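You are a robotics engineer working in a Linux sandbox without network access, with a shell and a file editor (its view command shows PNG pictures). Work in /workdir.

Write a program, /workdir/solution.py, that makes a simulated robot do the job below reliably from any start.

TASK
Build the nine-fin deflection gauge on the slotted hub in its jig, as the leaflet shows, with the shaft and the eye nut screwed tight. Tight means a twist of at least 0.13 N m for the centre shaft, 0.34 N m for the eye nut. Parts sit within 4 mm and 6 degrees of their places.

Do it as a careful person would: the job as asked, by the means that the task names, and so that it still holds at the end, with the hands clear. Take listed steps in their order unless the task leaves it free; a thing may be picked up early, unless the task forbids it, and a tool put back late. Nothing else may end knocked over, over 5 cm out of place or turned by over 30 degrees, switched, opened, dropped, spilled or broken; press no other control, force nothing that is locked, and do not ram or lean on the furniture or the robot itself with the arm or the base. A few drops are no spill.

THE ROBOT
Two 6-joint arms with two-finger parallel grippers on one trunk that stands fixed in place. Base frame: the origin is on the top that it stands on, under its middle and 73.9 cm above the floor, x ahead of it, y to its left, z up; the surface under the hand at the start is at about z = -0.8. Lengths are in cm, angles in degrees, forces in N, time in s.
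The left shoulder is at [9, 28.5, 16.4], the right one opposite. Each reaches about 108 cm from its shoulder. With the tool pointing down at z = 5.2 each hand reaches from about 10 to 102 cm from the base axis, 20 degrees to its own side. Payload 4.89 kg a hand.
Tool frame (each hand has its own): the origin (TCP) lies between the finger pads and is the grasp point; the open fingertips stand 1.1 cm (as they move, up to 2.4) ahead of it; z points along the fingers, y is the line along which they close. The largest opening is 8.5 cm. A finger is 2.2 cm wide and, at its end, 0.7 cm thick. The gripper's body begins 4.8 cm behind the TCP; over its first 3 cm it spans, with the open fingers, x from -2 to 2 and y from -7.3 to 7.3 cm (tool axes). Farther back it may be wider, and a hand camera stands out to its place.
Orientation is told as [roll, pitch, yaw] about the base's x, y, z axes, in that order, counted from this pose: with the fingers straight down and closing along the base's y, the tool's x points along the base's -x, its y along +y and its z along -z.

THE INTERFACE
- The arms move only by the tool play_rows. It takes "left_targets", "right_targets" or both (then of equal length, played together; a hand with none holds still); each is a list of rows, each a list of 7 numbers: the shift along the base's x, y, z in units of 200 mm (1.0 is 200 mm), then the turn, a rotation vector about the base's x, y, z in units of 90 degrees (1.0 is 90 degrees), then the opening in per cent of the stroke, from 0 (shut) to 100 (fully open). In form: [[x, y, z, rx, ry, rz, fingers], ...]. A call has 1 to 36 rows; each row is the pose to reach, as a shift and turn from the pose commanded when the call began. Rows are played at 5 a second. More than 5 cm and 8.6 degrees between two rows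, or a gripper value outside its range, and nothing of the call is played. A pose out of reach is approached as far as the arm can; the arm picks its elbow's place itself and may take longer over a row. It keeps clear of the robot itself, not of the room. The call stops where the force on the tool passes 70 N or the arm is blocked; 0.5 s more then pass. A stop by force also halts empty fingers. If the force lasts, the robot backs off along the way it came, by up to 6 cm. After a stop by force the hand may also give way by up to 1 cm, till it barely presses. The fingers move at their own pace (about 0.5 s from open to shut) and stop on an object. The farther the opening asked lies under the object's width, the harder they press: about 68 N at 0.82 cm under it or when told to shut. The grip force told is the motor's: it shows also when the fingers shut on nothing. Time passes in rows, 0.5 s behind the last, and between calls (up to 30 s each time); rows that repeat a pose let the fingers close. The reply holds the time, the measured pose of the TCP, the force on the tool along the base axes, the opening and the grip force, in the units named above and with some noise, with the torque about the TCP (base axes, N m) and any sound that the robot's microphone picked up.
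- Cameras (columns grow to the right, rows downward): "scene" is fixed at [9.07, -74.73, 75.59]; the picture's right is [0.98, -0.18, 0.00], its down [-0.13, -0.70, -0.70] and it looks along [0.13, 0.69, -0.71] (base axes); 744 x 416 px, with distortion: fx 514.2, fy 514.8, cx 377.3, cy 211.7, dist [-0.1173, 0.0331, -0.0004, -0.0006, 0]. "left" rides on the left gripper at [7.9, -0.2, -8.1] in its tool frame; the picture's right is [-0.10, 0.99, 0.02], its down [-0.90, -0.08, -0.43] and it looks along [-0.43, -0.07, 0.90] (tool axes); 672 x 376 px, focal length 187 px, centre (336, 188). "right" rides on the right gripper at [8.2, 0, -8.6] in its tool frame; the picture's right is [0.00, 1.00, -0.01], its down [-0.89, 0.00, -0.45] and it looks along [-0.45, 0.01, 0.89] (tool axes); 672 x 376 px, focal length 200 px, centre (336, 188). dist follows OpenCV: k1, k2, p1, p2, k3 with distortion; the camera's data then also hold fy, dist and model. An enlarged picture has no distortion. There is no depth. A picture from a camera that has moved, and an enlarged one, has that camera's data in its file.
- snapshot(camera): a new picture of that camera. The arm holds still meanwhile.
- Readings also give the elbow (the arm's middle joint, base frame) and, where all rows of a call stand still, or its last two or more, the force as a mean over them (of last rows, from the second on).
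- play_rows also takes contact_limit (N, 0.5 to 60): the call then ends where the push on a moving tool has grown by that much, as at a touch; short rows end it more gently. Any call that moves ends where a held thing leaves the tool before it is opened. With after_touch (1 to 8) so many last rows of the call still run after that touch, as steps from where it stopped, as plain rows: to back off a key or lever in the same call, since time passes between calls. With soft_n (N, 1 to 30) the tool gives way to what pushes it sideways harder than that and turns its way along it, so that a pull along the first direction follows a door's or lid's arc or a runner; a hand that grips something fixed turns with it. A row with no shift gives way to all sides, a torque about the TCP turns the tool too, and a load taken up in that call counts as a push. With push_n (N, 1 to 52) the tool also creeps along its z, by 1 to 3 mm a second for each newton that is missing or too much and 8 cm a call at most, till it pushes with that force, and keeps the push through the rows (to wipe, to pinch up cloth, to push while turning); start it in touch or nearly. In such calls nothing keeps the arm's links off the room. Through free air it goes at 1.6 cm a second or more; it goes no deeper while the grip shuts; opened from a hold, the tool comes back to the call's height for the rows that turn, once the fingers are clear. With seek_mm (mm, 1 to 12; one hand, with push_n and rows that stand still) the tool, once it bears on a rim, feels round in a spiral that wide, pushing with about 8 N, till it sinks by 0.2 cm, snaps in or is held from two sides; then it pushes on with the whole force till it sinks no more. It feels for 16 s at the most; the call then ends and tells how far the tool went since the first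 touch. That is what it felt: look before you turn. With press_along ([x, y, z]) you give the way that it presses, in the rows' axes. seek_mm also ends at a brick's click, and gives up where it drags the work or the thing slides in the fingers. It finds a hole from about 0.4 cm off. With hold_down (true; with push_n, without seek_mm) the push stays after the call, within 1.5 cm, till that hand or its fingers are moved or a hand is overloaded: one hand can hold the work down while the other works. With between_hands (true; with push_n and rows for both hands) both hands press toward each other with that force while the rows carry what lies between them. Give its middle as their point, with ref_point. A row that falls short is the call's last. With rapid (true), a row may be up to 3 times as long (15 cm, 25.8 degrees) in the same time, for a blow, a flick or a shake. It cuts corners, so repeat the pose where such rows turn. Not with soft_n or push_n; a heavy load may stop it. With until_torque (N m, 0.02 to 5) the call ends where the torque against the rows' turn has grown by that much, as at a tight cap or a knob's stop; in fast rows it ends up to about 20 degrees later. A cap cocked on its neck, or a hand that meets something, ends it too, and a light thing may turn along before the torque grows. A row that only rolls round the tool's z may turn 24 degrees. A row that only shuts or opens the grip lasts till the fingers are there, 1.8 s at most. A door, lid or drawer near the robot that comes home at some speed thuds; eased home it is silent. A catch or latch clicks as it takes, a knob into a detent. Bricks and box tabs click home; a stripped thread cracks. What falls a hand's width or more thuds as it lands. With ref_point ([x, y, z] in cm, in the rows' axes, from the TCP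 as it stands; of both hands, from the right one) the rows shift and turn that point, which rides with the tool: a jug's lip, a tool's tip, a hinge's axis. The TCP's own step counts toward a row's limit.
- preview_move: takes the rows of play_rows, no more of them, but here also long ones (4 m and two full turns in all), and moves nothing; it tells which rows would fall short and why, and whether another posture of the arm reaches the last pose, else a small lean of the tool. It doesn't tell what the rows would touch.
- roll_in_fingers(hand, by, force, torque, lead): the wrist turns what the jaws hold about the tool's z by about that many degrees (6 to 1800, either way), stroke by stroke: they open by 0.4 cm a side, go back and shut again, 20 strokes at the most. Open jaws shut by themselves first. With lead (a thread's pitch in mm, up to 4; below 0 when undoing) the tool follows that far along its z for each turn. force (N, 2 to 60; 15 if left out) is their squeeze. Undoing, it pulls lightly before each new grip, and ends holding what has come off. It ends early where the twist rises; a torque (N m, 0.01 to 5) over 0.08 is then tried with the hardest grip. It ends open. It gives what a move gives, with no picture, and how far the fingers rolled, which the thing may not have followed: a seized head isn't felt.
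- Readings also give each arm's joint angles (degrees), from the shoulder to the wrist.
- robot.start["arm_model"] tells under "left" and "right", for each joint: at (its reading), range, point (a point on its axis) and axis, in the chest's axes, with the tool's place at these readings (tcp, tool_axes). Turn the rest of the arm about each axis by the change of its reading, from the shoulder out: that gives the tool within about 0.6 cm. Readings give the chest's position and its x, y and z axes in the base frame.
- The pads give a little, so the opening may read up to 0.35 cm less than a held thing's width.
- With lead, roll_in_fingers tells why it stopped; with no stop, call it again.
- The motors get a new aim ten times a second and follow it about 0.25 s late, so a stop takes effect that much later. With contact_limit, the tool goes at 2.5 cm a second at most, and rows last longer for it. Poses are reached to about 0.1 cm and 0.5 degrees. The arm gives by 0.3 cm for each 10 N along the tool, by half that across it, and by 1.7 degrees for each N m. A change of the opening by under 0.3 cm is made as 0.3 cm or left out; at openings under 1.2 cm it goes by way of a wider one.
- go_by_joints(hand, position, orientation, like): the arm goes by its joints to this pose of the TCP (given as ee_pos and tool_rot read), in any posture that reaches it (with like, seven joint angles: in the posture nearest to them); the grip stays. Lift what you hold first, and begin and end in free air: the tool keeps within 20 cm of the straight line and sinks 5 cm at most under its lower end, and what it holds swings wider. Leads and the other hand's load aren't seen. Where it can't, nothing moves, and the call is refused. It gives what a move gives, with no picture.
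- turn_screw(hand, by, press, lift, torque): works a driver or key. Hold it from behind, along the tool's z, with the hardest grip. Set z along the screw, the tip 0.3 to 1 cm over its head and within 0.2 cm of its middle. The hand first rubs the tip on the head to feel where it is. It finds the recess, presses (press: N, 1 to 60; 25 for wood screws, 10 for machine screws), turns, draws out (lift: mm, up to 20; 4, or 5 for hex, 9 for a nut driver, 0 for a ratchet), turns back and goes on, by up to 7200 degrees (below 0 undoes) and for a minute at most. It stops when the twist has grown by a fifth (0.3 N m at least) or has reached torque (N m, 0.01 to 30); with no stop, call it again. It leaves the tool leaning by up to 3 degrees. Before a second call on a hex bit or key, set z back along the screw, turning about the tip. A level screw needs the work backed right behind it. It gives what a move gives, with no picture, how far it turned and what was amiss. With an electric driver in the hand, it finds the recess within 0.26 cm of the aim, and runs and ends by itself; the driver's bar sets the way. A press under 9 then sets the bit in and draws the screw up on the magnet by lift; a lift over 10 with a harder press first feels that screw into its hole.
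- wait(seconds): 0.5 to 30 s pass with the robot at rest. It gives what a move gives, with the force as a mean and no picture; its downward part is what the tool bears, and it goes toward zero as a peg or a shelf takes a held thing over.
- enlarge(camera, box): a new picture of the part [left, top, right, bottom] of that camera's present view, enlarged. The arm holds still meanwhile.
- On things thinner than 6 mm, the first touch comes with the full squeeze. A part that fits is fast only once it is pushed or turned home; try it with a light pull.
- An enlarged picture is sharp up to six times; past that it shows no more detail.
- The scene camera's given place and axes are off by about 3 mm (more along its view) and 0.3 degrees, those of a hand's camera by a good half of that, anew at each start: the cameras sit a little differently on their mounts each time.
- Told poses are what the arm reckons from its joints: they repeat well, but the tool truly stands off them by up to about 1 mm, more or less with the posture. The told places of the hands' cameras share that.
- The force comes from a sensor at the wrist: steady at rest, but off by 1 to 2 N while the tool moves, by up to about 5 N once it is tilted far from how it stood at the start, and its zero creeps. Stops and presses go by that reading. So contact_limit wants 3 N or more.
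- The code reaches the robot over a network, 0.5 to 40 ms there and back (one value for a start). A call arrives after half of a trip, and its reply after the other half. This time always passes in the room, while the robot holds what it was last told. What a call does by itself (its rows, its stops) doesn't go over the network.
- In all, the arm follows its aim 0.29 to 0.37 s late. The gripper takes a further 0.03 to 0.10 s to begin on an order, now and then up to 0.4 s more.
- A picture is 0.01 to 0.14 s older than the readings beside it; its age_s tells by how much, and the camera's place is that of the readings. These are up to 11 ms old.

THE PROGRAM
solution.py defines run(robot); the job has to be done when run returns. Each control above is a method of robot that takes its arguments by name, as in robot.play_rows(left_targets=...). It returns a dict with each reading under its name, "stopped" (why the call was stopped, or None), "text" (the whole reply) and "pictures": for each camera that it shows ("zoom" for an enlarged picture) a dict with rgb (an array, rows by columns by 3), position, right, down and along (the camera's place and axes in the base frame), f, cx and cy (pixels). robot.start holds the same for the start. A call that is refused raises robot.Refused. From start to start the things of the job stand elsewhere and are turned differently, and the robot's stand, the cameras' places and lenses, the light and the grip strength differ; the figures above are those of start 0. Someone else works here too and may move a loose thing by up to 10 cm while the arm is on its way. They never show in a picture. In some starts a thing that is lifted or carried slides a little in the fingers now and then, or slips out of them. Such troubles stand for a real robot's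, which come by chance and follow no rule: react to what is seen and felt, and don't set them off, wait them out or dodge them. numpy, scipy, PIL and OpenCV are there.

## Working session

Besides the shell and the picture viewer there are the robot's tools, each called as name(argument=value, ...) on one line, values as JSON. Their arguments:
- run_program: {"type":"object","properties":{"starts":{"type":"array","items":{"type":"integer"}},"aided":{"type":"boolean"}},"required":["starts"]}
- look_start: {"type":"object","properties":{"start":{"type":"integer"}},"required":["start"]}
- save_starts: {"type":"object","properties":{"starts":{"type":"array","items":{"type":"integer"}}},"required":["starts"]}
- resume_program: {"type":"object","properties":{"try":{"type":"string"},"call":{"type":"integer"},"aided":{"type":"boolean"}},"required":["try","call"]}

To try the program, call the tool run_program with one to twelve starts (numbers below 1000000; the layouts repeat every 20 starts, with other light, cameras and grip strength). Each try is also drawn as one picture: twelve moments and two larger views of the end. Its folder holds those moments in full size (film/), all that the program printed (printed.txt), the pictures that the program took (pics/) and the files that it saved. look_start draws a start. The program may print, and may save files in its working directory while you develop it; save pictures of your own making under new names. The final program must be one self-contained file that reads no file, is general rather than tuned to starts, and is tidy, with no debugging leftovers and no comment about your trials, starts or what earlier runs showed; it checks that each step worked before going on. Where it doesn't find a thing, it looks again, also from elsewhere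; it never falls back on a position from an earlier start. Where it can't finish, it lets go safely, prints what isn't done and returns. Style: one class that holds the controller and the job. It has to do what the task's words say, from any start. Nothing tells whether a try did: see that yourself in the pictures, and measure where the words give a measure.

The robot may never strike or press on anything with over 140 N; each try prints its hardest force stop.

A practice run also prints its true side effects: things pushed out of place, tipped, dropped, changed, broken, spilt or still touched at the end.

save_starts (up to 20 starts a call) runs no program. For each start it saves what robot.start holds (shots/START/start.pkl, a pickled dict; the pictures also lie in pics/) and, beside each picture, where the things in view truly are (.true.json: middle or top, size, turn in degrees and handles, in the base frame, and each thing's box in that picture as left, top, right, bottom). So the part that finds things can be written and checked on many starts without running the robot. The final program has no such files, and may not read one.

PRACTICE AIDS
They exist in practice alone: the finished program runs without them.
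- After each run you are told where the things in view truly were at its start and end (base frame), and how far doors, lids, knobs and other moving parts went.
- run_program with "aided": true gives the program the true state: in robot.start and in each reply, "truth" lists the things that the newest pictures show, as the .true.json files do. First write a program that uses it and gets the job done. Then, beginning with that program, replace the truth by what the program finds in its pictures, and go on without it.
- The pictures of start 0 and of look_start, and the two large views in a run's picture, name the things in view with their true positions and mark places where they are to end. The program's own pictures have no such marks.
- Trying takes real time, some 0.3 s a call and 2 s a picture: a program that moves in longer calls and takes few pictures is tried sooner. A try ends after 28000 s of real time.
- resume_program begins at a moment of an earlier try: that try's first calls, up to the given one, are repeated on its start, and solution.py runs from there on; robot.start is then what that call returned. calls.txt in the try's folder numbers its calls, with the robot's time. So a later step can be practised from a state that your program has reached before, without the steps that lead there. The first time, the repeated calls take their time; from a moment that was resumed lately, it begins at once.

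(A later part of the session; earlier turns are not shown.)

```bash
cd /workdir && sed -n 1,420p dev/p5.py
```

```text
# ---------------------------------------------------------------- the controller and the job

PARKED = np.array([0., 10, 72, 0, 0, 0])
SURVEY = ((0, 22), (0, 34), (25, 44), (42, 52), (62, 40), (25, 26))
CALIBRATION = ((-135, 20, 0), (-45, 20, 0), (45, 20, 0), (135, 20, 0), (90, 38, 0), (90, 27, 22), (-90, 27, 22), (-90, 38, 0))
# how much of the shift and of the wrist's turn is done at a route's middle corner, and how far that bulges out
DETOURS = ((.5, .5, 0), (0, 1, 0), (1, 0, 0), (.5, .5, 10), (.5, .5, -10))
COLLISION = 4
NO_BALLS = np.zeros((0, 4))
SHAFT_TORQUE, NUT_TORQUE, THREAD_LEAD, THREAD_TRAVEL = .25, .5, .15, .6
ATTEMPTS = 10


class GaugeBuilder:
    """A step that fails raises RuntimeError and is tried again; LookupError ends the job."""

    def __init__(self, robot):
        self.robot, self.now = robot, dict(robot.start)
        self.opening = dict.fromkeys(HANDS, STROKE)
        self.load, self.gripped = dict.fromkeys(HANDS), dict.fromkeys(HANDS)
        self.snags = {hand: [] for hand in HANDS}
        self.error = {hand: np.zeros(9) for hand in HANDS}
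        self.camera = {}
        for hand in HANDS:
            p, R = self.pose(hand)
            camera = self.camera[hand] = view_of(robot.start['pictures'][hand], hand, R)
            camera.eye, camera.axes = (camera.eye - p) @ R, R.T @ camera.axes
        self.bench, self.size = -.5, np.ones(3)
        self.built, self.loose, self.fixtures, self.phantoms = [], [], [], []
        self.overviews, self.tried_grasps = [], []
        self.room = room_map([], self.bench, [])
        self.origin = self.missed_at = None

    # ------------------------------------------------------------ readings and plain moves

    def call(self, control, **arguments):
        reply = getattr(self.robot, control)(**arguments)
        self.now.update(reply)
        for hand in HANDS:
            if self.load[hand] and self.width(hand) < .55 * self.gripped[hand]:
                self.missed_at, self.load[hand] = self.pose(hand)[0], None
                raise RuntimeError('it slipped out of the fingers')
        return reply

    def pose(self, hand):
        R = Rotation.from_euler('xyz', self.now[hand + '_tool_rot'], degrees=True).as_matrix() @ FINGERS_DOWN
        return self.now[hand + '_ee_pos'] + self.error[hand][6:], R

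    def posture(self, hand):
        return posture(hand, *self.pose(hand))

    def width(self, hand):
        return self.now[hand + '_grip_width']

    def held(self, hand):
        (p, R), load = self.pose(hand), self.load[hand]
        return thing(load.kind, p + R @ load.p, R @ load.R, load.size)

    def force_at_rest(self, hand):
        return np.array(self.call('wait', seconds=.5)[hand + '_contact_force'])

    def play(self, hand, places, turns, **options):
        """Moves the tool through these poses; tells why it stopped short, if it did."""
        while len(places):
            p, R = self.pose(hand)
            swings = turn_of(turns[:36] @ R.T)
            count = np.r_[norm(swings) > 150, True].argmax()
            rows = np.c_[(places[:count] - p) / 20, swings[:count] / 90, np.full(count, 100 * self.opening[hand] / STROKE)]
            if stopped := self.call('play_rows', **{hand + '_targets': rows.tolist()}, **options)['stopped']:
                return stopped
            if norm(self.pose(hand)[0] - places[count - 1]) > .7:
                raise RuntimeError("the arm didn't get there")
            places, turns = places[count:], turns[count:]
        return None

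    def glide(self, hand, p, R=None, pace=ROW_SHIFT, **options):
        """A straight move."""
        start, axes = self.pose(hand)
        swing = np.zeros(3) if R is None else turn_of(R @ axes.T)
        count = int(max(norm(p - start) / pace, norm(swing) / ROW_TURN)) + 1
        share = np.arange(1, count + 1) / count
        return self.play(hand, start + np.outer(share, p - start), turn(swing, share) @ axes, **options)

    def shift(self, hand, step, **options):
        return self.glide(hand, self.pose(hand)[0] + step, **options)

    def roll(self, hand, angle, sink=0., about=None, **options):
        """Turns the tool clockwise about an upright axis, by default its own."""
        p, R = self.pose(hand)
        about, count = p if about is None else about, int(abs(angle) / ROW_TURN) + 1
        share = np.arange(1, count + 1) / count
        swings = turn(UP, -share * angle)
        return self.play(hand, about + swings @ (p - about) - np.outer(share, sink * UP), swings @ R, **options)

    def grip(self, hand, opening):
        self.opening[hand] = min(opening, STROKE)
        self.shift(hand, 0.)

    # ------------------------------------------------------------ keeping clear

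    def crowding(self, hand, q, opening, load=NO_BALLS, spare=None, beside=None, finger_room=.5):
        """For rows of postures, how near the arm comes to anything: 0 is well clear, 1 about touching."""
        arm, load = arm_balls(hand, q, opening, load)
        if beside is None:
            beside = arm_balls(OTHER[hand], PARKED[None], STROKE)[0][0]
        balls = np.concatenate([arm, load], 1)
        gap = thing_gaps(balls, [part for part in self.built + self.loose + self.fixtures if part is not spare])
        above = balls[..., 2] - balls[..., 3] - self.bench
        above[FINGERS] += 1
        gap = np.minimum(np.minimum(gap, above), gaps(balls, beside) - 2)
        gap[LOWER_ARM] = np.minimum(gap[LOWER_ARM], gaps(arm[LOWER_ARM], STAND))
        gap[:, :arm.shape[1]] = np.minimum(gap[:, :arm.shape[1]], gaps(arm, MAST) - 1)
        own = norm(arm[HAND][:, :, None, :3] - arm[TRUNK][:, None, :, :3]) - arm[TRUNK][:, None, :, 3]
        gap[HAND] = np.minimum(gap[HAND], own.min(2) - arm[HAND][..., 3] - 2.5)
        wanted = np.full(gap.shape, 2.)
        wanted[FINGERS] = finger_room
        known = np.clip(1 - gap / wanted, 0, 1) ** 2 + 6 * np.maximum(-gap, 0)
        unknown = np.maximum(2.5 - room_gaps(self.room, balls), 0) ** 1.5 / 8
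        beyond = (overreach(q) > .01) | (np.hypot(*wrist_in_plane(q)) < 15.8) | (abs(q[:, 5]) > 171) | (abs(q[:, 4]) > 62)
        snagged = sum(2 * np.exp(-norm((q - snag) / (12, 6, 6, 20, 20, 60)) ** 2) for snag in self.snags[hand])
        return known.max(1) + unknown.max(1) + snagged + 50 * beyond

    def approach_cost(self, hand, p, R, opening, rises=(0, 4, 9, 15), **options):
        """For each pose, the crowding on coming straight down to it."""
        q = posture(hand, p, R)[:, None] + np.outer(rises, (0, 0, 1, 0, 0, 0))
        return self.crowding(hand, q.reshape(-1, 6), opening, **options).reshape(len(p), -1).max(1)

    def arm(self, hand):
        return arm_balls(hand, self.posture(hand)[None], self.width(hand))[0][0]

    def route(self, hand, goal):
        """Rows of postures to the goal: up, across and down, as low and as straight as is clear."""
        start = self.posture(hand)
        load = load_balls(self.load[hand], 2.) if self.load[hand] else NO_BALLS
        crowding = partial(self.crowding, hand, opening=max(self.width(hand), self.opening[hand]),
                           beside=self.arm(OTHER[hand]))
        given, options = crowding(np.array([start, goal])).max(), []
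        lowest = min((max if self.load[hand] else min)(start[2], goal[2]), 45)
        for (shifted, turned, bulge), height in product(DETOURS, np.arange(lowest, 60, 2.5)):
            ends = np.array([start, goal])
            ends[:, 2] = np.maximum(ends[:, 2], height)
            corner = ends[0] + np.repeat([shifted, turned], 3) * (ends[1] - ends[0]) + (0, bulge, 0, 0, 0, 0)
            straight = (shifted, turned, bulge) == DETOURS[0]
            across = through(hand, *ends) if straight else through(hand, ends[0], corner, ends[1])
            up, down = through(hand, start, ends[0]), through(hand, ends[1], goal)
            worst = max(crowding(across, load=load, finger_room=2).max(), crowding(np.r_[up, down]).max() - given)
            options.append((worst + height / 200 + .15 * (not straight), np.r_[up, across, down]))
            if worst < .01:
                break
        cost, q = min(options, key=lambda option: option[0])
        if cost > COLLISION + given:
            raise RuntimeError('there is no clear way')
        return q

    def travel(self, hand, goal):
        """Goes to a posture, feeling its way where the room isn't known to be clear.

        Where the arm is held up, it backs off, and the spot is shunned from then on.
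        """
        q, load = self.route(hand, goal), self.load[hand]
        doubtful = ndimage.binary_dilation(room_gaps(self.room, arm_balls(hand, q, self.width(hand))[0][HAND]).min(1) < 0)
        try:
            for slowly, rows in groupby(range(len(q)), doubtful.item):
                if self.play(hand, *poses(hand, q[list(rows)]), **({'contact_limit': 12} if slowly else {})):
                    raise RuntimeError('the arm was stopped on its way')
        except (RuntimeError, self.robot.Refused):
            if self.load[hand] is load:
                row = norm(q - self.posture(hand)).argmin()
                self.snags[hand].append(q[min(row + 1, len(q) - 1)])
                self.glide(hand, *(path[max(row - 1, 0)] for path in poses(hand, q)), pace=1)
            raise

    def go(self, hand, p, R):
        self.travel(hand, posture(hand, p, R))

    def parked(self, hand):
        return abs(self.posture(hand) - PARKED).max() < 2

    def park(self, hand):
        if not self.parked(hand):
            self.travel(hand, PARKED)

    def make_ready(self):
        """Lifts both hands, brings a backward-reaching arm round, and parks them."""
        for hand in HANDS:
            self.shift(hand, max(43 - self.pose(hand)[0][2], 0) * UP)
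        for hand in sorted(HANDS, key=lambda hand: self.posture(hand)[0] * INWARD[hand]):
            first = self.now[hand + '_joint angles'][0]
            q = np.array([[first * INWARD[hand], 12, 60, 0, 0, 0]])
            if abs(wrap(q[0, 0] - self.posture(hand)[0])) > 10:
                lean, bend = arm_angles(q)[:, 0].tolist()
                self.call('go_by_joints', hand=hand, position=poses(hand, q)[0][0].tolist(),
                          orientation=[0, 0, first * INWARD[hand]], like=[first, lean, 0, bend, lean + bend, 90, 0])
            self.park(hand)

    # ------------------------------------------------------------ looking

    def picture(self, hand, box=None):
        if box is None:
            picture = self.call('snapshot', camera=hand)['pictures'][hand]
        else:
            picture = self.call('enlarge', camera=hand, box=[float(edge) for edge in box])['pictures']['zoom']
        view = view_of(picture, hand, self.pose(hand)[1])
        remount(view, self.error[hand])
        balls = np.concatenate([self.arm('left'), self.arm('right'), STAND])
        view.blind = balls[norm(balls[:, :3] - view.eye) > balls[:, 3] + 1]
        view.unblocked = unblocked(view)
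        return view

    def zoom(self, hand, points, margin):
        """An enlarged picture that shows these points and this much round them."""
        camera, (p, R) = self.camera[hand], self.pose(hand)
        points, full = (points - p) @ R, np.array(camera.rgb.shape[1::-1])
        pixels, spare = project(camera, points), margin * camera.f / norm(points - camera.eye)[:, None]
        low, high = (pixels - spare).min(0), (pixels + spare).max(0)
        half = full / 2 * np.clip(((high - low) / full).max(), 1 / 6, 1 / 1.5)
        centre = np.clip((low + high) / 2, half, full - half)
        return self.picture(hand, np.r_[centre - half, centre + half])

    def look_at(self, hand, part, margin=2.):
        return self.zoom(hand, at(part, DRAWINGS[part.kind].box), margin)

    def overview(self, hand):
        view = self.picture(hand)
        view.wood = bare_wood(view, self.bench)
        self.overviews.append(view)

    def map_room(self):
        self.room = room_map(self.overviews, self.bench, self.built + self.loose + self.fixtures)

    def survey(self, yaw=0.):
        """Views of the whole bench from high above."""
        views, self.overviews = [], []
        for hand in HANDS:
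            self.park(OTHER[hand])
            self.opening[hand] = STROKE
            for azimuth, stretch in SURVEY:
                self.travel(hand, np.array([azimuth * INWARD[hand], stretch, 40, 0, 0, (yaw - azimuth) * INWARD[hand]]))
                self.overview(hand)
                views += [self.picture(hand, (207, top, 465, top + 144)) for top in (0, 90, 170)[:2 + (stretch > 30)]]
        return views

    def stand_off(self, hand, point, sights, nearest=14., spare=None):
        """Brings the camera where it sees the point from another side than along these sight lines."""
        self.park(OTHER[hand])
        now, options = self.posture(hand), []
        R = np.array([downward(yaw, tilt) for yaw in np.arange(0., 360, 30) for tilt in (0., 14.)])
        for distance in nearest + np.array([0, 7, 14, 22]):
            p = point - distance * R[:, :, 2]
            q, line = posture(hand, p, R), self.camera[hand].eye - distance * UP
            beam = np.c_[distance * UP + np.outer(np.arange(5, 20, 2), unit(line)), np.zeros(8)]
            cost = (2 * self.crowding(hand, q, STROKE, finger_room=2) + distance / 80 + abs(q[:, 5] - now[5]) / 900
                    + np.minimum(self.crowding(hand, q, STROKE, beam, spare), 1) / 2)
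            for sight in sights:
                cost += np.exp(-(norm(R @ unit(line) - unit(sight)) / .4) ** 2)
            options.append((cost.min(), q[cost.argmin()]))
        self.opening[hand] = STROKE
        self.travel(hand, min(options, key=lambda option: option[0])[1])

    def calibrate(self, hand, hub):
        """Learns how this hand's camera sits from all-round views of the hub; gives the hub and the views."""
        self.park(OTHER[hand])
        azimuth, views = posture(hand, hub.p, FINGERS_DOWN)[0], []
        for yaw, distance, tilt in CALIBRATION:
            R = downward(azimuth + yaw, tilt)
            q = posture(hand, hub.p - distance * R[:, 2], R)
            if self.crowding(hand, q[None], STROKE)[0] < 1:
                self.travel(hand, q)
                views.append(self.zoom(hand, hub.p[None], 7))
        self.error[hand], hub = calibration(views, hub, self.error[hand])
        return hub, views

    def find_hub(self):
        """Finds the hub, and by it the cameras' errors, the bench's height and the parts' size."""
        for yaw in (0., 70., -50.):
            views = self.survey(yaw)
            self.map_room()
            for guess in hub_candidates(views)[:1]:
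                guesses = [thing('hub', guess.p, guess.R, (wide, wide, 1)) for wide in np.arange(.8, 1.12, .03)]
                hub = search(guesses, nearest_pieces(views, guess, 2, 3), lattice(1.4, .2), .2)
                try:
                    (right, close), (left, _) = (self.calibrate(hand, hub) for hand in HANDS[::-1])
                except RuntimeError:
                    continue
                hub = thing('hub', (left.p + right.p) / 2, right.R, (left.size + right.size) / 2)
                hub.size[2] = (right.p[2] - bench_height(close, right.p - HUB_HEIGHT * UP, 1.6)) / HUB_HEIGHT
                self.error['left'][6:], self.error['right'][6:] = hub.p - left.p, hub.p - right.p
                self.built, self.size, self.bench = [hub], hub.size, hub.p[2] - HUB_HEIGHT * hub.size[2]
                for view in views + self.overviews:
                    remount(view, self.error[view.hand])
                return views
        raise LookupError("the slotted hub isn't to be seen")

    def lacking(self, kind):
        return ORDER.count(kind) - sum(part.kind == kind for part in self.built + self.loose)

    def take_stock(self, views, least=.7):
        """Looks in these views for every part whose place isn't known."""
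        for kind in ('cap', 'collar', 'washer', 'shaft', 'fin', 'nut'):
            if self.lacking(kind):
                phantoms = [part for part in self.phantoms if part.kind == kind]
                for part in detect(views, kind, self.lacking(kind), self.size, self.bench,
                                   self.built + self.loose, phantoms, least):
                    self.loose.append(part)
                    if kind == 'fin' and not lies(part):
                        self.fixtures.append(thing('rack', part.p, part.R, part.size))

    def nearer_hand(self, point):
        return min(HANDS, key=lambda hand: abs(norm((point - SHOULDER[hand]) * LEVEL) - 42))

    def look_round(self, place):
        """Views of the bench round a place, from four sides."""
        point, views = place * LEVEL + (self.bench + 4) * UP, []
        hand = self.nearer_hand(point)
        for _ in range(4):
            self.stand_off(hand, point, [view.eye - point for view in views], 32)
            views.append(self.zoom(hand, point[None], 19))
        return views

    def locate(self, kind):
        """The part of this kind to take next; looks again, and from elsewhere, if none is known."""
        if self.missed_at is not None:
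            place, self.missed_at = self.missed_at, None
            self.take_stock(self.look_round(place), .92)
        for yaw in (0., 70., -50., None):
            if parts := [part for part in self.loose if part.kind == kind]:
                return min(parts, key=lambda part: (lies(part), len(self.tries_at(part)), norm(part.p - self.built[0].p)))
            if yaw is None:
                raise LookupError(f"the {PARTS[kind].name} isn't to be seen")
            self.take_stock(self.survey(yaw))
            self.phantoms = []
            self.map_room()

    def tries_at(self, part):
        return [way for way in self.tried_grasps if way.part.kind == part.kind and norm(way.part.p - part.p) < 2]

    def give_up(self, part, why):
        """Stops believing in a part, so that it is looked for anew."""
        self.loose = [other for other in self.loose if other is not part]
        self.phantoms.append(part)
        raise RuntimeError(why)

    def examine(self, part, views, reach):
        """Measures a loose part anew, and gives it up if the newest view doesn't show it there."""
        loose = [other for other in self.loose if other is not part]
        seen, score = measure(part, views, self.built + loose, reach)
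        latest = likeness(seen, cut(views[-1:], seen, .5), lattice(.2, .1), self.built + loose).max()
        if score < .8 * beyond_doubt(seen) or latest < .5 * score:
            self.missed_at = part.p
            self.give_up(part, "it isn't where it seemed to be")
        self.loose = loose + [seen]
        return seen

    # ------------------------------------------------------------ handling

    def free_seats(self, kind):
        hub = self.built[0]
        seats = [thing(kind, hub.p + R @ (PARTS[kind].seat * hub.size), R, hub.size)
                 for R in turn(UP, np.arange(9) * 40.) @ hub.R]
        return [seat for seat in seats if not any(part.kind == kind and norm(part.p - seat.p) < .7 for part in self.built)]

    def best_seat(self, hand, load):
        """The cost and the place of the best seat; slots that are awkward for the other hand go first."""
        seats = self.free_seats(load.kind)
        p, R = map(np.array, zip(*(carrying(load, seat) for seat in seats)))
        cost = self.approach_cost(hand, p, R, STANDING[load.kind][2], rises=(1, 4, 8), finger_room=.2)
        if load.kind == 'fin':
            cost -= abs(posture(OTHER[hand], p, R)[:, 5]) / 2000
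        else:
            cost += abs(posture(hand, p, R)[:, 5] - (90 if load.kind == 'nut' else .5 * self.posture(hand)[5])) / 500
        return cost.min(), seats[cost.argmin()]

    def plan_grasp(self, part):
        """The hand and the grasp that keep clearest of everything."""
        options = []
        for hand in HANDS:
            ways = grasps(part, self.bench)
            p, R = np.array([way.p for way in ways]), np.array([way.R for way in ways])
            q = posture(hand, p, R)
            crowdings = self.approach_cost(hand, p, R, ways[0].opening, spare=part)
            costs = crowdings + abs(q[:, 5]) / 1500 + (q[:, 1] / 110) ** 2 + .1 * self.parked(hand)
            for way, cost in compress(zip(ways, costs), crowdings < COLLISION):
                way.hand, way.cost = hand, way.cost + cost
                way.cost += sum(.3 + 2 * np.exp(-(norm(turn_of(old.R @ way.R.T)) / 25) ** 2)
                                for old in self.tries_at(part) if old.hand == hand)
                if part.kind == 'fin' and not lies(part):
                    way.cost += self.best_seat(hand, in_tool(part, way.p, way.R))[0]
                options.append(way)
        if not options:
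            self.give_up(part, 'neither hand can get at it')
        return min(options, key=lambda way: way.cost)

    def shut_on(self, hand, part, width):
        """Shuts the fingers and gives the part as they hold it, if they stop at its width."""
        load = in_tool(part, *self.pose(hand))
        self.grip(hand, 0)
        if not max(width - .45, .2) < self.width(hand) < width + .3:
            self.grip(hand, max(width, self.width(hand)) + 1.5)
            raise RuntimeError("the fingers didn't close on it")
        self.gripped[hand] = self.width(hand)
        return load

    def descend(self, way):
        """Brings the open fingers down round the part; at a low part, till they touch what it lies on."""
        hand, growth = way.hand, fingertip(way.width) - fingertip(way.opening)
        self.glide(hand, way.hover - 1.5 * way.back, way.R, pace=1)
        if flat(way.part) or lies(way.part):
            self.glide(hand, way.p + way.back, way.R, pace=.35, contact_limit=5)
            short = self.lower(hand, way.p[2] - growth, self.force_at_rest(hand), 4)
            self.shift(hand, (max(growth, -short) - .03) * UP)
        else:
            touched = self.glide(hand, way.p, way.R, pace=.35, contact_limit=5)
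            short = self.pose(hand)[0][2] - way.p[2]
            if touched:
                self.shift(hand, (.3 + growth) * way.back)
        if short > (.9 if lies(way.part) else .35):
            raise RuntimeError('the fingers met something beside it')

    def pick(self, part):
        """Looks at the part from several sides, takes it and lifts it; gives the hand that has it."""
```

```bash
cd /workdir && sed -n 420,900p dev/p5.py
```

```text
        """Looks at the part from several sides, takes it and lifts it; gives the hand that has it."""
        if len(tries := self.tries_at(part)) % 4 == 3:
            self.tried_grasps.append(tries[-1])
            self.give_up(part, "it can't be taken from there")
        way, views = self.plan_grasp(part), []
        hand, point = way.hand, middle_of(part) * LEVEL + top_of(part) * UP
        for _ in range(1 + lies(part)):
            sights = [way.R @ (self.camera[hand].eye - 8 * UP)] + [view.eye - point for view in views]
            self.stand_off(hand, point, sights, spare=part)
            views.append(self.look_at(hand, part))
        part = self.examine(part, views, 1.2)
        plan = self.plan_grasp(part)
        hand = plan.hand
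        self.tried_grasps.append(plan)
        self.park(OTHER[hand])
        self.opening[hand] = plan.opening
        self.go(hand, plan.hover, plan.R)
        part = self.examine(part, views + [self.look_at(hand, part, 1.)], .36)
        way = min(grasps(part, self.bench), key=lambda way: norm(turn_of(way.R @ plan.R.T)) + norm(way.p - plan.p))
        way.hand = hand
        self.descend(way)
        self.load[hand], self.origin = self.shut_on(hand, part, way.width), part
        self.loose = [other for other in self.loose if other is not part]
        self.shift(hand, 3.5 * way.back, pace=1)
        return hand

    def plan_meeting(self, giver):
        """The giver's posture at which the other hand can best take its load by the top, and that hand's turn."""
        taker, load, options = OTHER[giver], self.load[giver], []
        spot = free_spot(load)
        for x, y, z, rise, swing in product((24, 33, 42), (-12, 0, 12), (30, 38), (25, 40, 55), (-25, 0, 25)):
            axis = unit(heading(90. * INWARD[giver] + swing) + np.tan(np.radians(rise)) * UP)
            R = frame(axis, -UP) @ frame(load.R[:, 2], UP).T
            p = (x, y, z) - R @ at(load, spot[0])
            part = thing(load.kind, p + R @ load.p, R @ load.R, load.size)
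            ahead = np.cross(axis, UP) if load.kind == 'shaft' else part.R[:, 0]
            for side in (1, -1):
                way = holding(part, spot, frame(-axis, side * ahead), axis)
                cost = z / 100 + .3 * (norm((p - self.built[0].p) * LEVEL) < 11) + .3 * (side < 0 and load.kind == 'fin')
                options.append((cost, posture(giver, p, R), posture(giver, p - 8 * R[:, 2], R),
                                posture(taker, way.p, way.R), posture(taker, way.hover, way.R)))
        cost, *postures = map(np.array, zip(*options))
        for hand, q, balls in zip((giver, giver, taker, taker), postures, (load_balls(load, 0), *[NO_BALLS] * 3)):
            cost += self.crowding(hand, q, 6, balls, beside=np.array([[0, 0, 999, 0]])) + ((q[:, 3:] / (110, 80, 300)) ** 4).sum(1)
        return postures[0][cost.argmin()], poses(taker, postures[2][cost.argmin()][None])[1][0]

    def hand_over(self, giver):
        """Passes a part that was taken lying to the other hand, which takes it by its top."""
        taker, (meeting, axes) = OTHER[giver], self.plan_meeting(giver)
        self.travel(giver, meeting)
        spot, part = free_spot(self.load[giver]), self.held(giver)
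        views = [self.look_at(giver, part, 1.3)]
        part = sighted(part, views, self.pose(giver)[1], [.2, .05, .05, 2, 2, 6])
        way = holding(part, spot, axes, -axes[:, 2])
        self.opening[taker] = way.opening + .6
        self.go(taker, way.hover, axes)
        part = sighted(part, views + [self.look_at(taker, part, 1.8)], axes, [.2, .2, .1, 2, 1, 3])
        ahead = axes[:, 0] if part.kind == 'shaft' else part.R[:, 0] * np.sign(part.R[:, 0] @ axes[:, 0])
        way = holding(part, spot, frame(-part.R[:, 2], ahead), part.R[:, 2])
        self.glide(taker, way.hover - way.back, way.R)
        if self.glide(taker, way.p, way.R, pace=.4, contact_limit=5):
            raise RuntimeError('the hands met')
        load = self.shut_on(taker, part, way.width)
        self.load[giver], self.load[taker] = None, load
        self.grip(giver, self.width(giver) + 2)
        self.shift(giver, -8 * self.pose(giver)[1][:, 2], pace=2)
        self.park(giver)
        return taker

    def realign(self, hand, seat):
        """Measures the hub, which has some play in its jig, and moves what is built and the seat with it."""
        mark = next((part for part in self.built if part.kind == 'cap'), self.built[0])
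        others = [part for part in self.built if part is not mark] + [self.held(hand)]
        pieces = cut([self.look_at(hand, mark, .5)], mark, .5)
        start = search([moved(mark, R=turn(UP, yaw)) for yaw in ((-3., 0., 3.) if mark.kind == 'hub' else (0.,))],
                       pieces, lattice(.4, .08), .08, others)
        seen = fit(start, pieces, [.3, .3, 0, 0, 0, 3 * (mark.kind == 'hub')], .2, others)
        if likeness(seen, pieces, others=others)[0] < .35:
            return seat
        R = seen.R @ mark.R.T
        *self.built, seat = (thing(part.kind, seen.p + R @ (part.p - mark.p), R @ part.R, part.size)
                             for part in self.built + [seat])
        return seat

    def caught(self, hand):
        """Whether the held part meets something to both sides when it is lifted a little."""
        sideways, forces = .35 * self.pose(hand)[1][:, 1], []
        self.shift(hand, .3 * UP)
        for step in (1, -2):
            self.shift(hand, step * sideways, pace=.25)
            forces.append(self.force_at_rest(hand))
        self.shift(hand, sideways)
        return (forces[1] - forces[0]) @ unit(sideways) > 2.5

    def lower(self, hand, z, free, limit=7):
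        """Goes down till the load bears; tells how far above this height that is."""
        self.shift(hand, (z - .45 - self.pose(hand)[0][2]) * UP, pace=.28, contact_limit=limit)
        push = self.force_at_rest(hand) - free
        self.shift(hand, np.clip(push * (.015, .015, .03), -.3, .6))
        return self.pose(hand)[0][2] - z

    def insert(self, hand, seat, depth):
        """Lowers the held part into its seat, feeling round for it if it lands on the rim."""
        p, R = carrying(self.load[hand], seat)
        free = self.force_at_rest(hand)
        for offset in sorted(lattice(.45, .2), key=norm):
            self.glide(hand, (p + offset) * LEVEL + self.pose(hand)[0][2] * UP, R)
            short = self.lower(hand, p[2], free)
            if short < .25:
                return
            if short < depth - .45 or self.caught(hand):
                self.lower(hand, p[2], free, 12)
                return
            self.shift(hand, .2 * UP)
        raise RuntimeError("it doesn't go into its seat")

    def place(self, hand, seat):
        """Sets the held part on the gauge and starts it on its thread, if it has one; gives its true seat."""
        p, R = carrying(self.load[hand], seat)
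        depth = PARTS[seat.kind].depth * self.size[2]
        self.go(hand, p + (depth + (3.5 if seat.kind in LYING else 1.8)) * UP, R)
        if seat.kind != 'cap':
            seat = self.realign(hand, seat)
        self.insert(hand, seat, depth)
        if seat.kind in THREADED:
            self.roll(hand, 60, .08, seat.p, until_torque=.15)
            seat.R = frame(UP, self.held(hand).R[:, 0])
        return seat

    def release(self, hand, spread):
        """Opens the fingers by this much and lifts them off the part."""
        top = top_of(self.held(hand)) if self.load[hand] else self.pose(hand)[0][2] + 4
        self.load[hand] = None
        self.grip(hand, self.width(hand) + spread)
        self.shift(hand, max(top + 4.5 - self.pose(hand)[0][2], 3) * UP, pace=1.5)

    def reach_over(self, spot, opening):
        """Brings the lower hand down, open, over the part that was fitted last."""
        part, hand = self.built[-1], min(HANDS, key=lambda hand: self.pose(hand)[0][2])
        way = min((holding(part, spot, frame(-UP, side * part.R[:, 0]), UP) for side in (1, -1)),
                  key=lambda way: abs(posture(hand, way.p, way.R)[5] - 20))
        self.opening[hand] = opening
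        self.go(hand, way.hover, way.R)
        if self.glide(hand, way.p, way.R, pace=.4, contact_limit=6) and self.pose(hand)[0][2] > way.p[2] + .4:
            raise RuntimeError('the fingers met something beside it')
        return hand, way

    def twist(self, hand):
        return self.call('wait', seconds=.5)[hand + '_torque'][2]

    def nip_up(self, hand, slack):
        """Turns on in small steps; tells whether the twist at rest came up to the nut's torque."""
        for _ in range(24):
            self.roll(hand, 1.5)
            if self.twist(hand) - slack > NUT_TORQUE:
                return True
        return False

    def sits(self, hand, seat):
        """Whether pictures show the part on its seat; one that they show off it counts as loose."""
        point, views = middle_of(seat) * LEVEL + top_of(seat) * UP, []
        sights = [self.pose(hand)[1] @ (self.camera[hand].eye - 14 * UP)]
        others = [part for part in self.built if part is not seat]
        guesses = [moved(seat, z * UP) for z in np.arange(-.4, 2.1, .2)]
        for _ in range(3):
            self.stand_off(hand, point, sights + [view.eye - point for view in views])
            views.append(self.look_at(hand, seat, 1.5))
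            pieces = cut(views, seat, .5)
            seen = fit(search(guesses, pieces, lattice(.16, .08), .08, others), pieces, [.1, .1, .3, 1, 1, 3], .2, others)
            off, plain = middle_of(seen) - middle_of(seat), likeness(seen, pieces, others=others)[0] > .42
            if plain and norm(off * LEVEL) < .45 and -.9 < off[2] < .6:
                return True
        self.loose += [seen] if plain else []
        return False

    def let_go(self):
        """Frees both hands: an empty one backs off, and a held part goes back where it came from."""
        for hand in sorted(HANDS, key=lambda hand: bool(self.load[hand])):
            p, R = self.pose(hand)
            if self.load[hand]:
                home, load = self.origin, self.load[hand]
                if lies(home) and load.R[2, 2] < -.8:
                    home = self.standing_room(hand, load)
                self.park(OTHER[hand])
                p, R = carrying(load, home)
                self.go(hand, p + 6 * UP, R)
                self.glide(hand, p + 5.5 * UP, R)
                self.lower(hand, p[2], self.force_at_rest(hand))
                self.release(hand, 1.2)
                self.loose.append(home)
            elif p[2] < 45:
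                if not self.opening[hand]:
                    self.grip(hand, self.width(hand) + .8)
                if self.crowding(hand, posture(hand, p - 6 * R[:, 2], R)[None], self.width(hand))[0] < COLLISION:
                    self.shift(hand, -6 * R[:, 2], pace=1.5)

    def standing_room(self, hand, load):
        """Where a part that is held by its top can be stood: a fin in an empty slot of a rack."""
        if load.kind == 'fin':
            homes = [thing('fin', rack.p, rack.R, rack.size) for rack in self.fixtures if rack.kind == 'rack']
        else:
            homes = [thing(load.kind, middle_of(self.origin) * LEVEL + self.bench * UP, R, load.size)
                     for R in turn(UP, np.arange(12) * 30.)]
        p, R = map(np.array, zip(*(carrying(load, home) for home in homes)))
        return homes[self.approach_cost(hand, p, R, STANDING[load.kind][2]).argmin()]

    # ------------------------------------------------------------ the job

    def fetch(self, kind):
        """Gets one part into a hand that holds it by its top; gives that hand."""
        hand = self.pick(self.locate(kind))
        if not lies(self.origin):
            return hand
        if kind == 'fin' and self.load[hand].R[:, 2] @ (-.3, 0, 1) < 0:
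            self.load[hand], self.origin = end_for_end(self.load[hand]), end_for_end(self.origin)
        return self.hand_over(hand)

    def mount(self, kind):
        """Fetches one part and fits it; one that slips out over its seat may have fallen into it."""
        hand = self.fetch(kind)
        seat = self.best_seat(hand, self.load[hand])[1]
        try:
            seat = self.place(hand, seat)
        except RuntimeError:
            if self.load[hand] or norm((self.missed_at - middle_of(seat)) * LEVEL) > 4:
                raise
        self.missed_at = seat.p
        self.release(hand, .75 if kind == 'fin' else 1.6)
        if not self.sits(hand, seat):
            raise RuntimeError("it isn't on its seat")
        self.built.append(seat)
        self.phantoms, self.missed_at = [], None

    def tighten_shaft(self):
        """Takes the shaft by its thick part and rolls it down its thread until it is tight."""
        hand, _ = self.reach_over(((0, 0, SHAFT_HEIGHT), 6.5, 2.55), 4.5)
        for _ in range(4):
            reply = self.call('roll_in_fingers', hand=hand, by=1800, force=20, torque=SHAFT_TORQUE, lead=10 * THREAD_LEAD)
            if 'rose to the torque asked' in str(reply['stopped']):
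                return self.finish_screw(hand)
        raise RuntimeError("it doesn't come tight")

    def tighten_nut(self):
        """Turns the nut down half a turn at a time, and the last of the way in small steps."""
        nut, (hand, way) = self.built[-1], self.reach_over(STANDING['nut'], 6.2)
        for _ in range(16):
            free, slack = self.force_at_rest(hand), self.now[hand + '_torque'][2]
            self.shut_on(hand, nut, way.width)
            self.shift(hand, np.clip(.012 * (self.force_at_rest(hand) - free) * LEVEL, -.2, .2))
            stroke = self.posture(hand)[5] + 90
            try:
                if self.roll(hand, stroke, stroke / 360 * THREAD_LEAD, until_torque=.15) and self.nip_up(hand, slack):
                    break
            finally:
                nut.R = frame(UP, self.pose(hand)[1][:, 0])
            self.grip(hand, 6.2)
            if self.posture(hand)[5] < -15:
                self.roll(hand, -180)
        else:
            raise RuntimeError("it doesn't come tight")
        self.finish_screw(hand)

    def finish_screw(self, hand):
        self.release(hand, 1.6)
        self.built[-1] = moved(self.built[-1], -THREAD_TRAVEL * self.size[2] * UP)
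        if not self.sits(hand, self.built[-1]):
            raise LookupError(f"the {PARTS[self.built.pop().kind].name} is tight but not down on its seat")

    def persevere(self, name, step, *arguments):
        for _ in range(ATTEMPTS):
            try:
                return step(*arguments)
            except (RuntimeError, self.robot.Refused) as trouble:
                print(f'{name}: {trouble}')
                self.free_hands()
        raise LookupError(f'the {name} failed {ATTEMPTS} times')

    def free_hands(self):
        for _ in range(3):
            try:
                return self.let_go()
            except (RuntimeError, self.robot.Refused) as trouble:
                print(f'letting go: {trouble}')
        raise LookupError("a hand can't be freed")

    def prepare(self):
        self.make_ready()
        views = self.find_hub()
        self.fixtures = find_fixtures(views, self.built[0], self.bench)
        self.take_stock(views)
        if fins := [part for part in self.loose if part.kind == 'fin' and not lies(part)]:
            tall = stature(views, fins, self.bench)
            for part in self.built + self.loose + self.fixtures:
                part.size[2] = self.size[2] = tall
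        self.map_room()

    def run(self):
        left = list(ORDER)
        try:
            self.persevere('first look', self.prepare)
            for kind in ORDER:
                self.persevere(PARTS[kind].name, self.mount, kind)
                if kind in THREADED:
                    self.persevere(PARTS[kind].name, self.tighten_shaft if kind == 'shaft' else self.tighten_nut)
                left.remove(kind)
            print('The gauge is built, with the shaft and the eye nut tight.')
        except LookupError as trouble:
            print(f'Stopped: {trouble}. Not fitted:', ', '.join(f'{left.count(kind)} {PARTS[kind].name}' for kind in dict.fromkeys(left)))
            with suppress(LookupError):
                self.free_hands()
        for hand in HANDS:
            with suppress(RuntimeError, self.robot.Refused):
                self.park(hand)


def run(robot):
    GaugeBuilder(robot).run()
```

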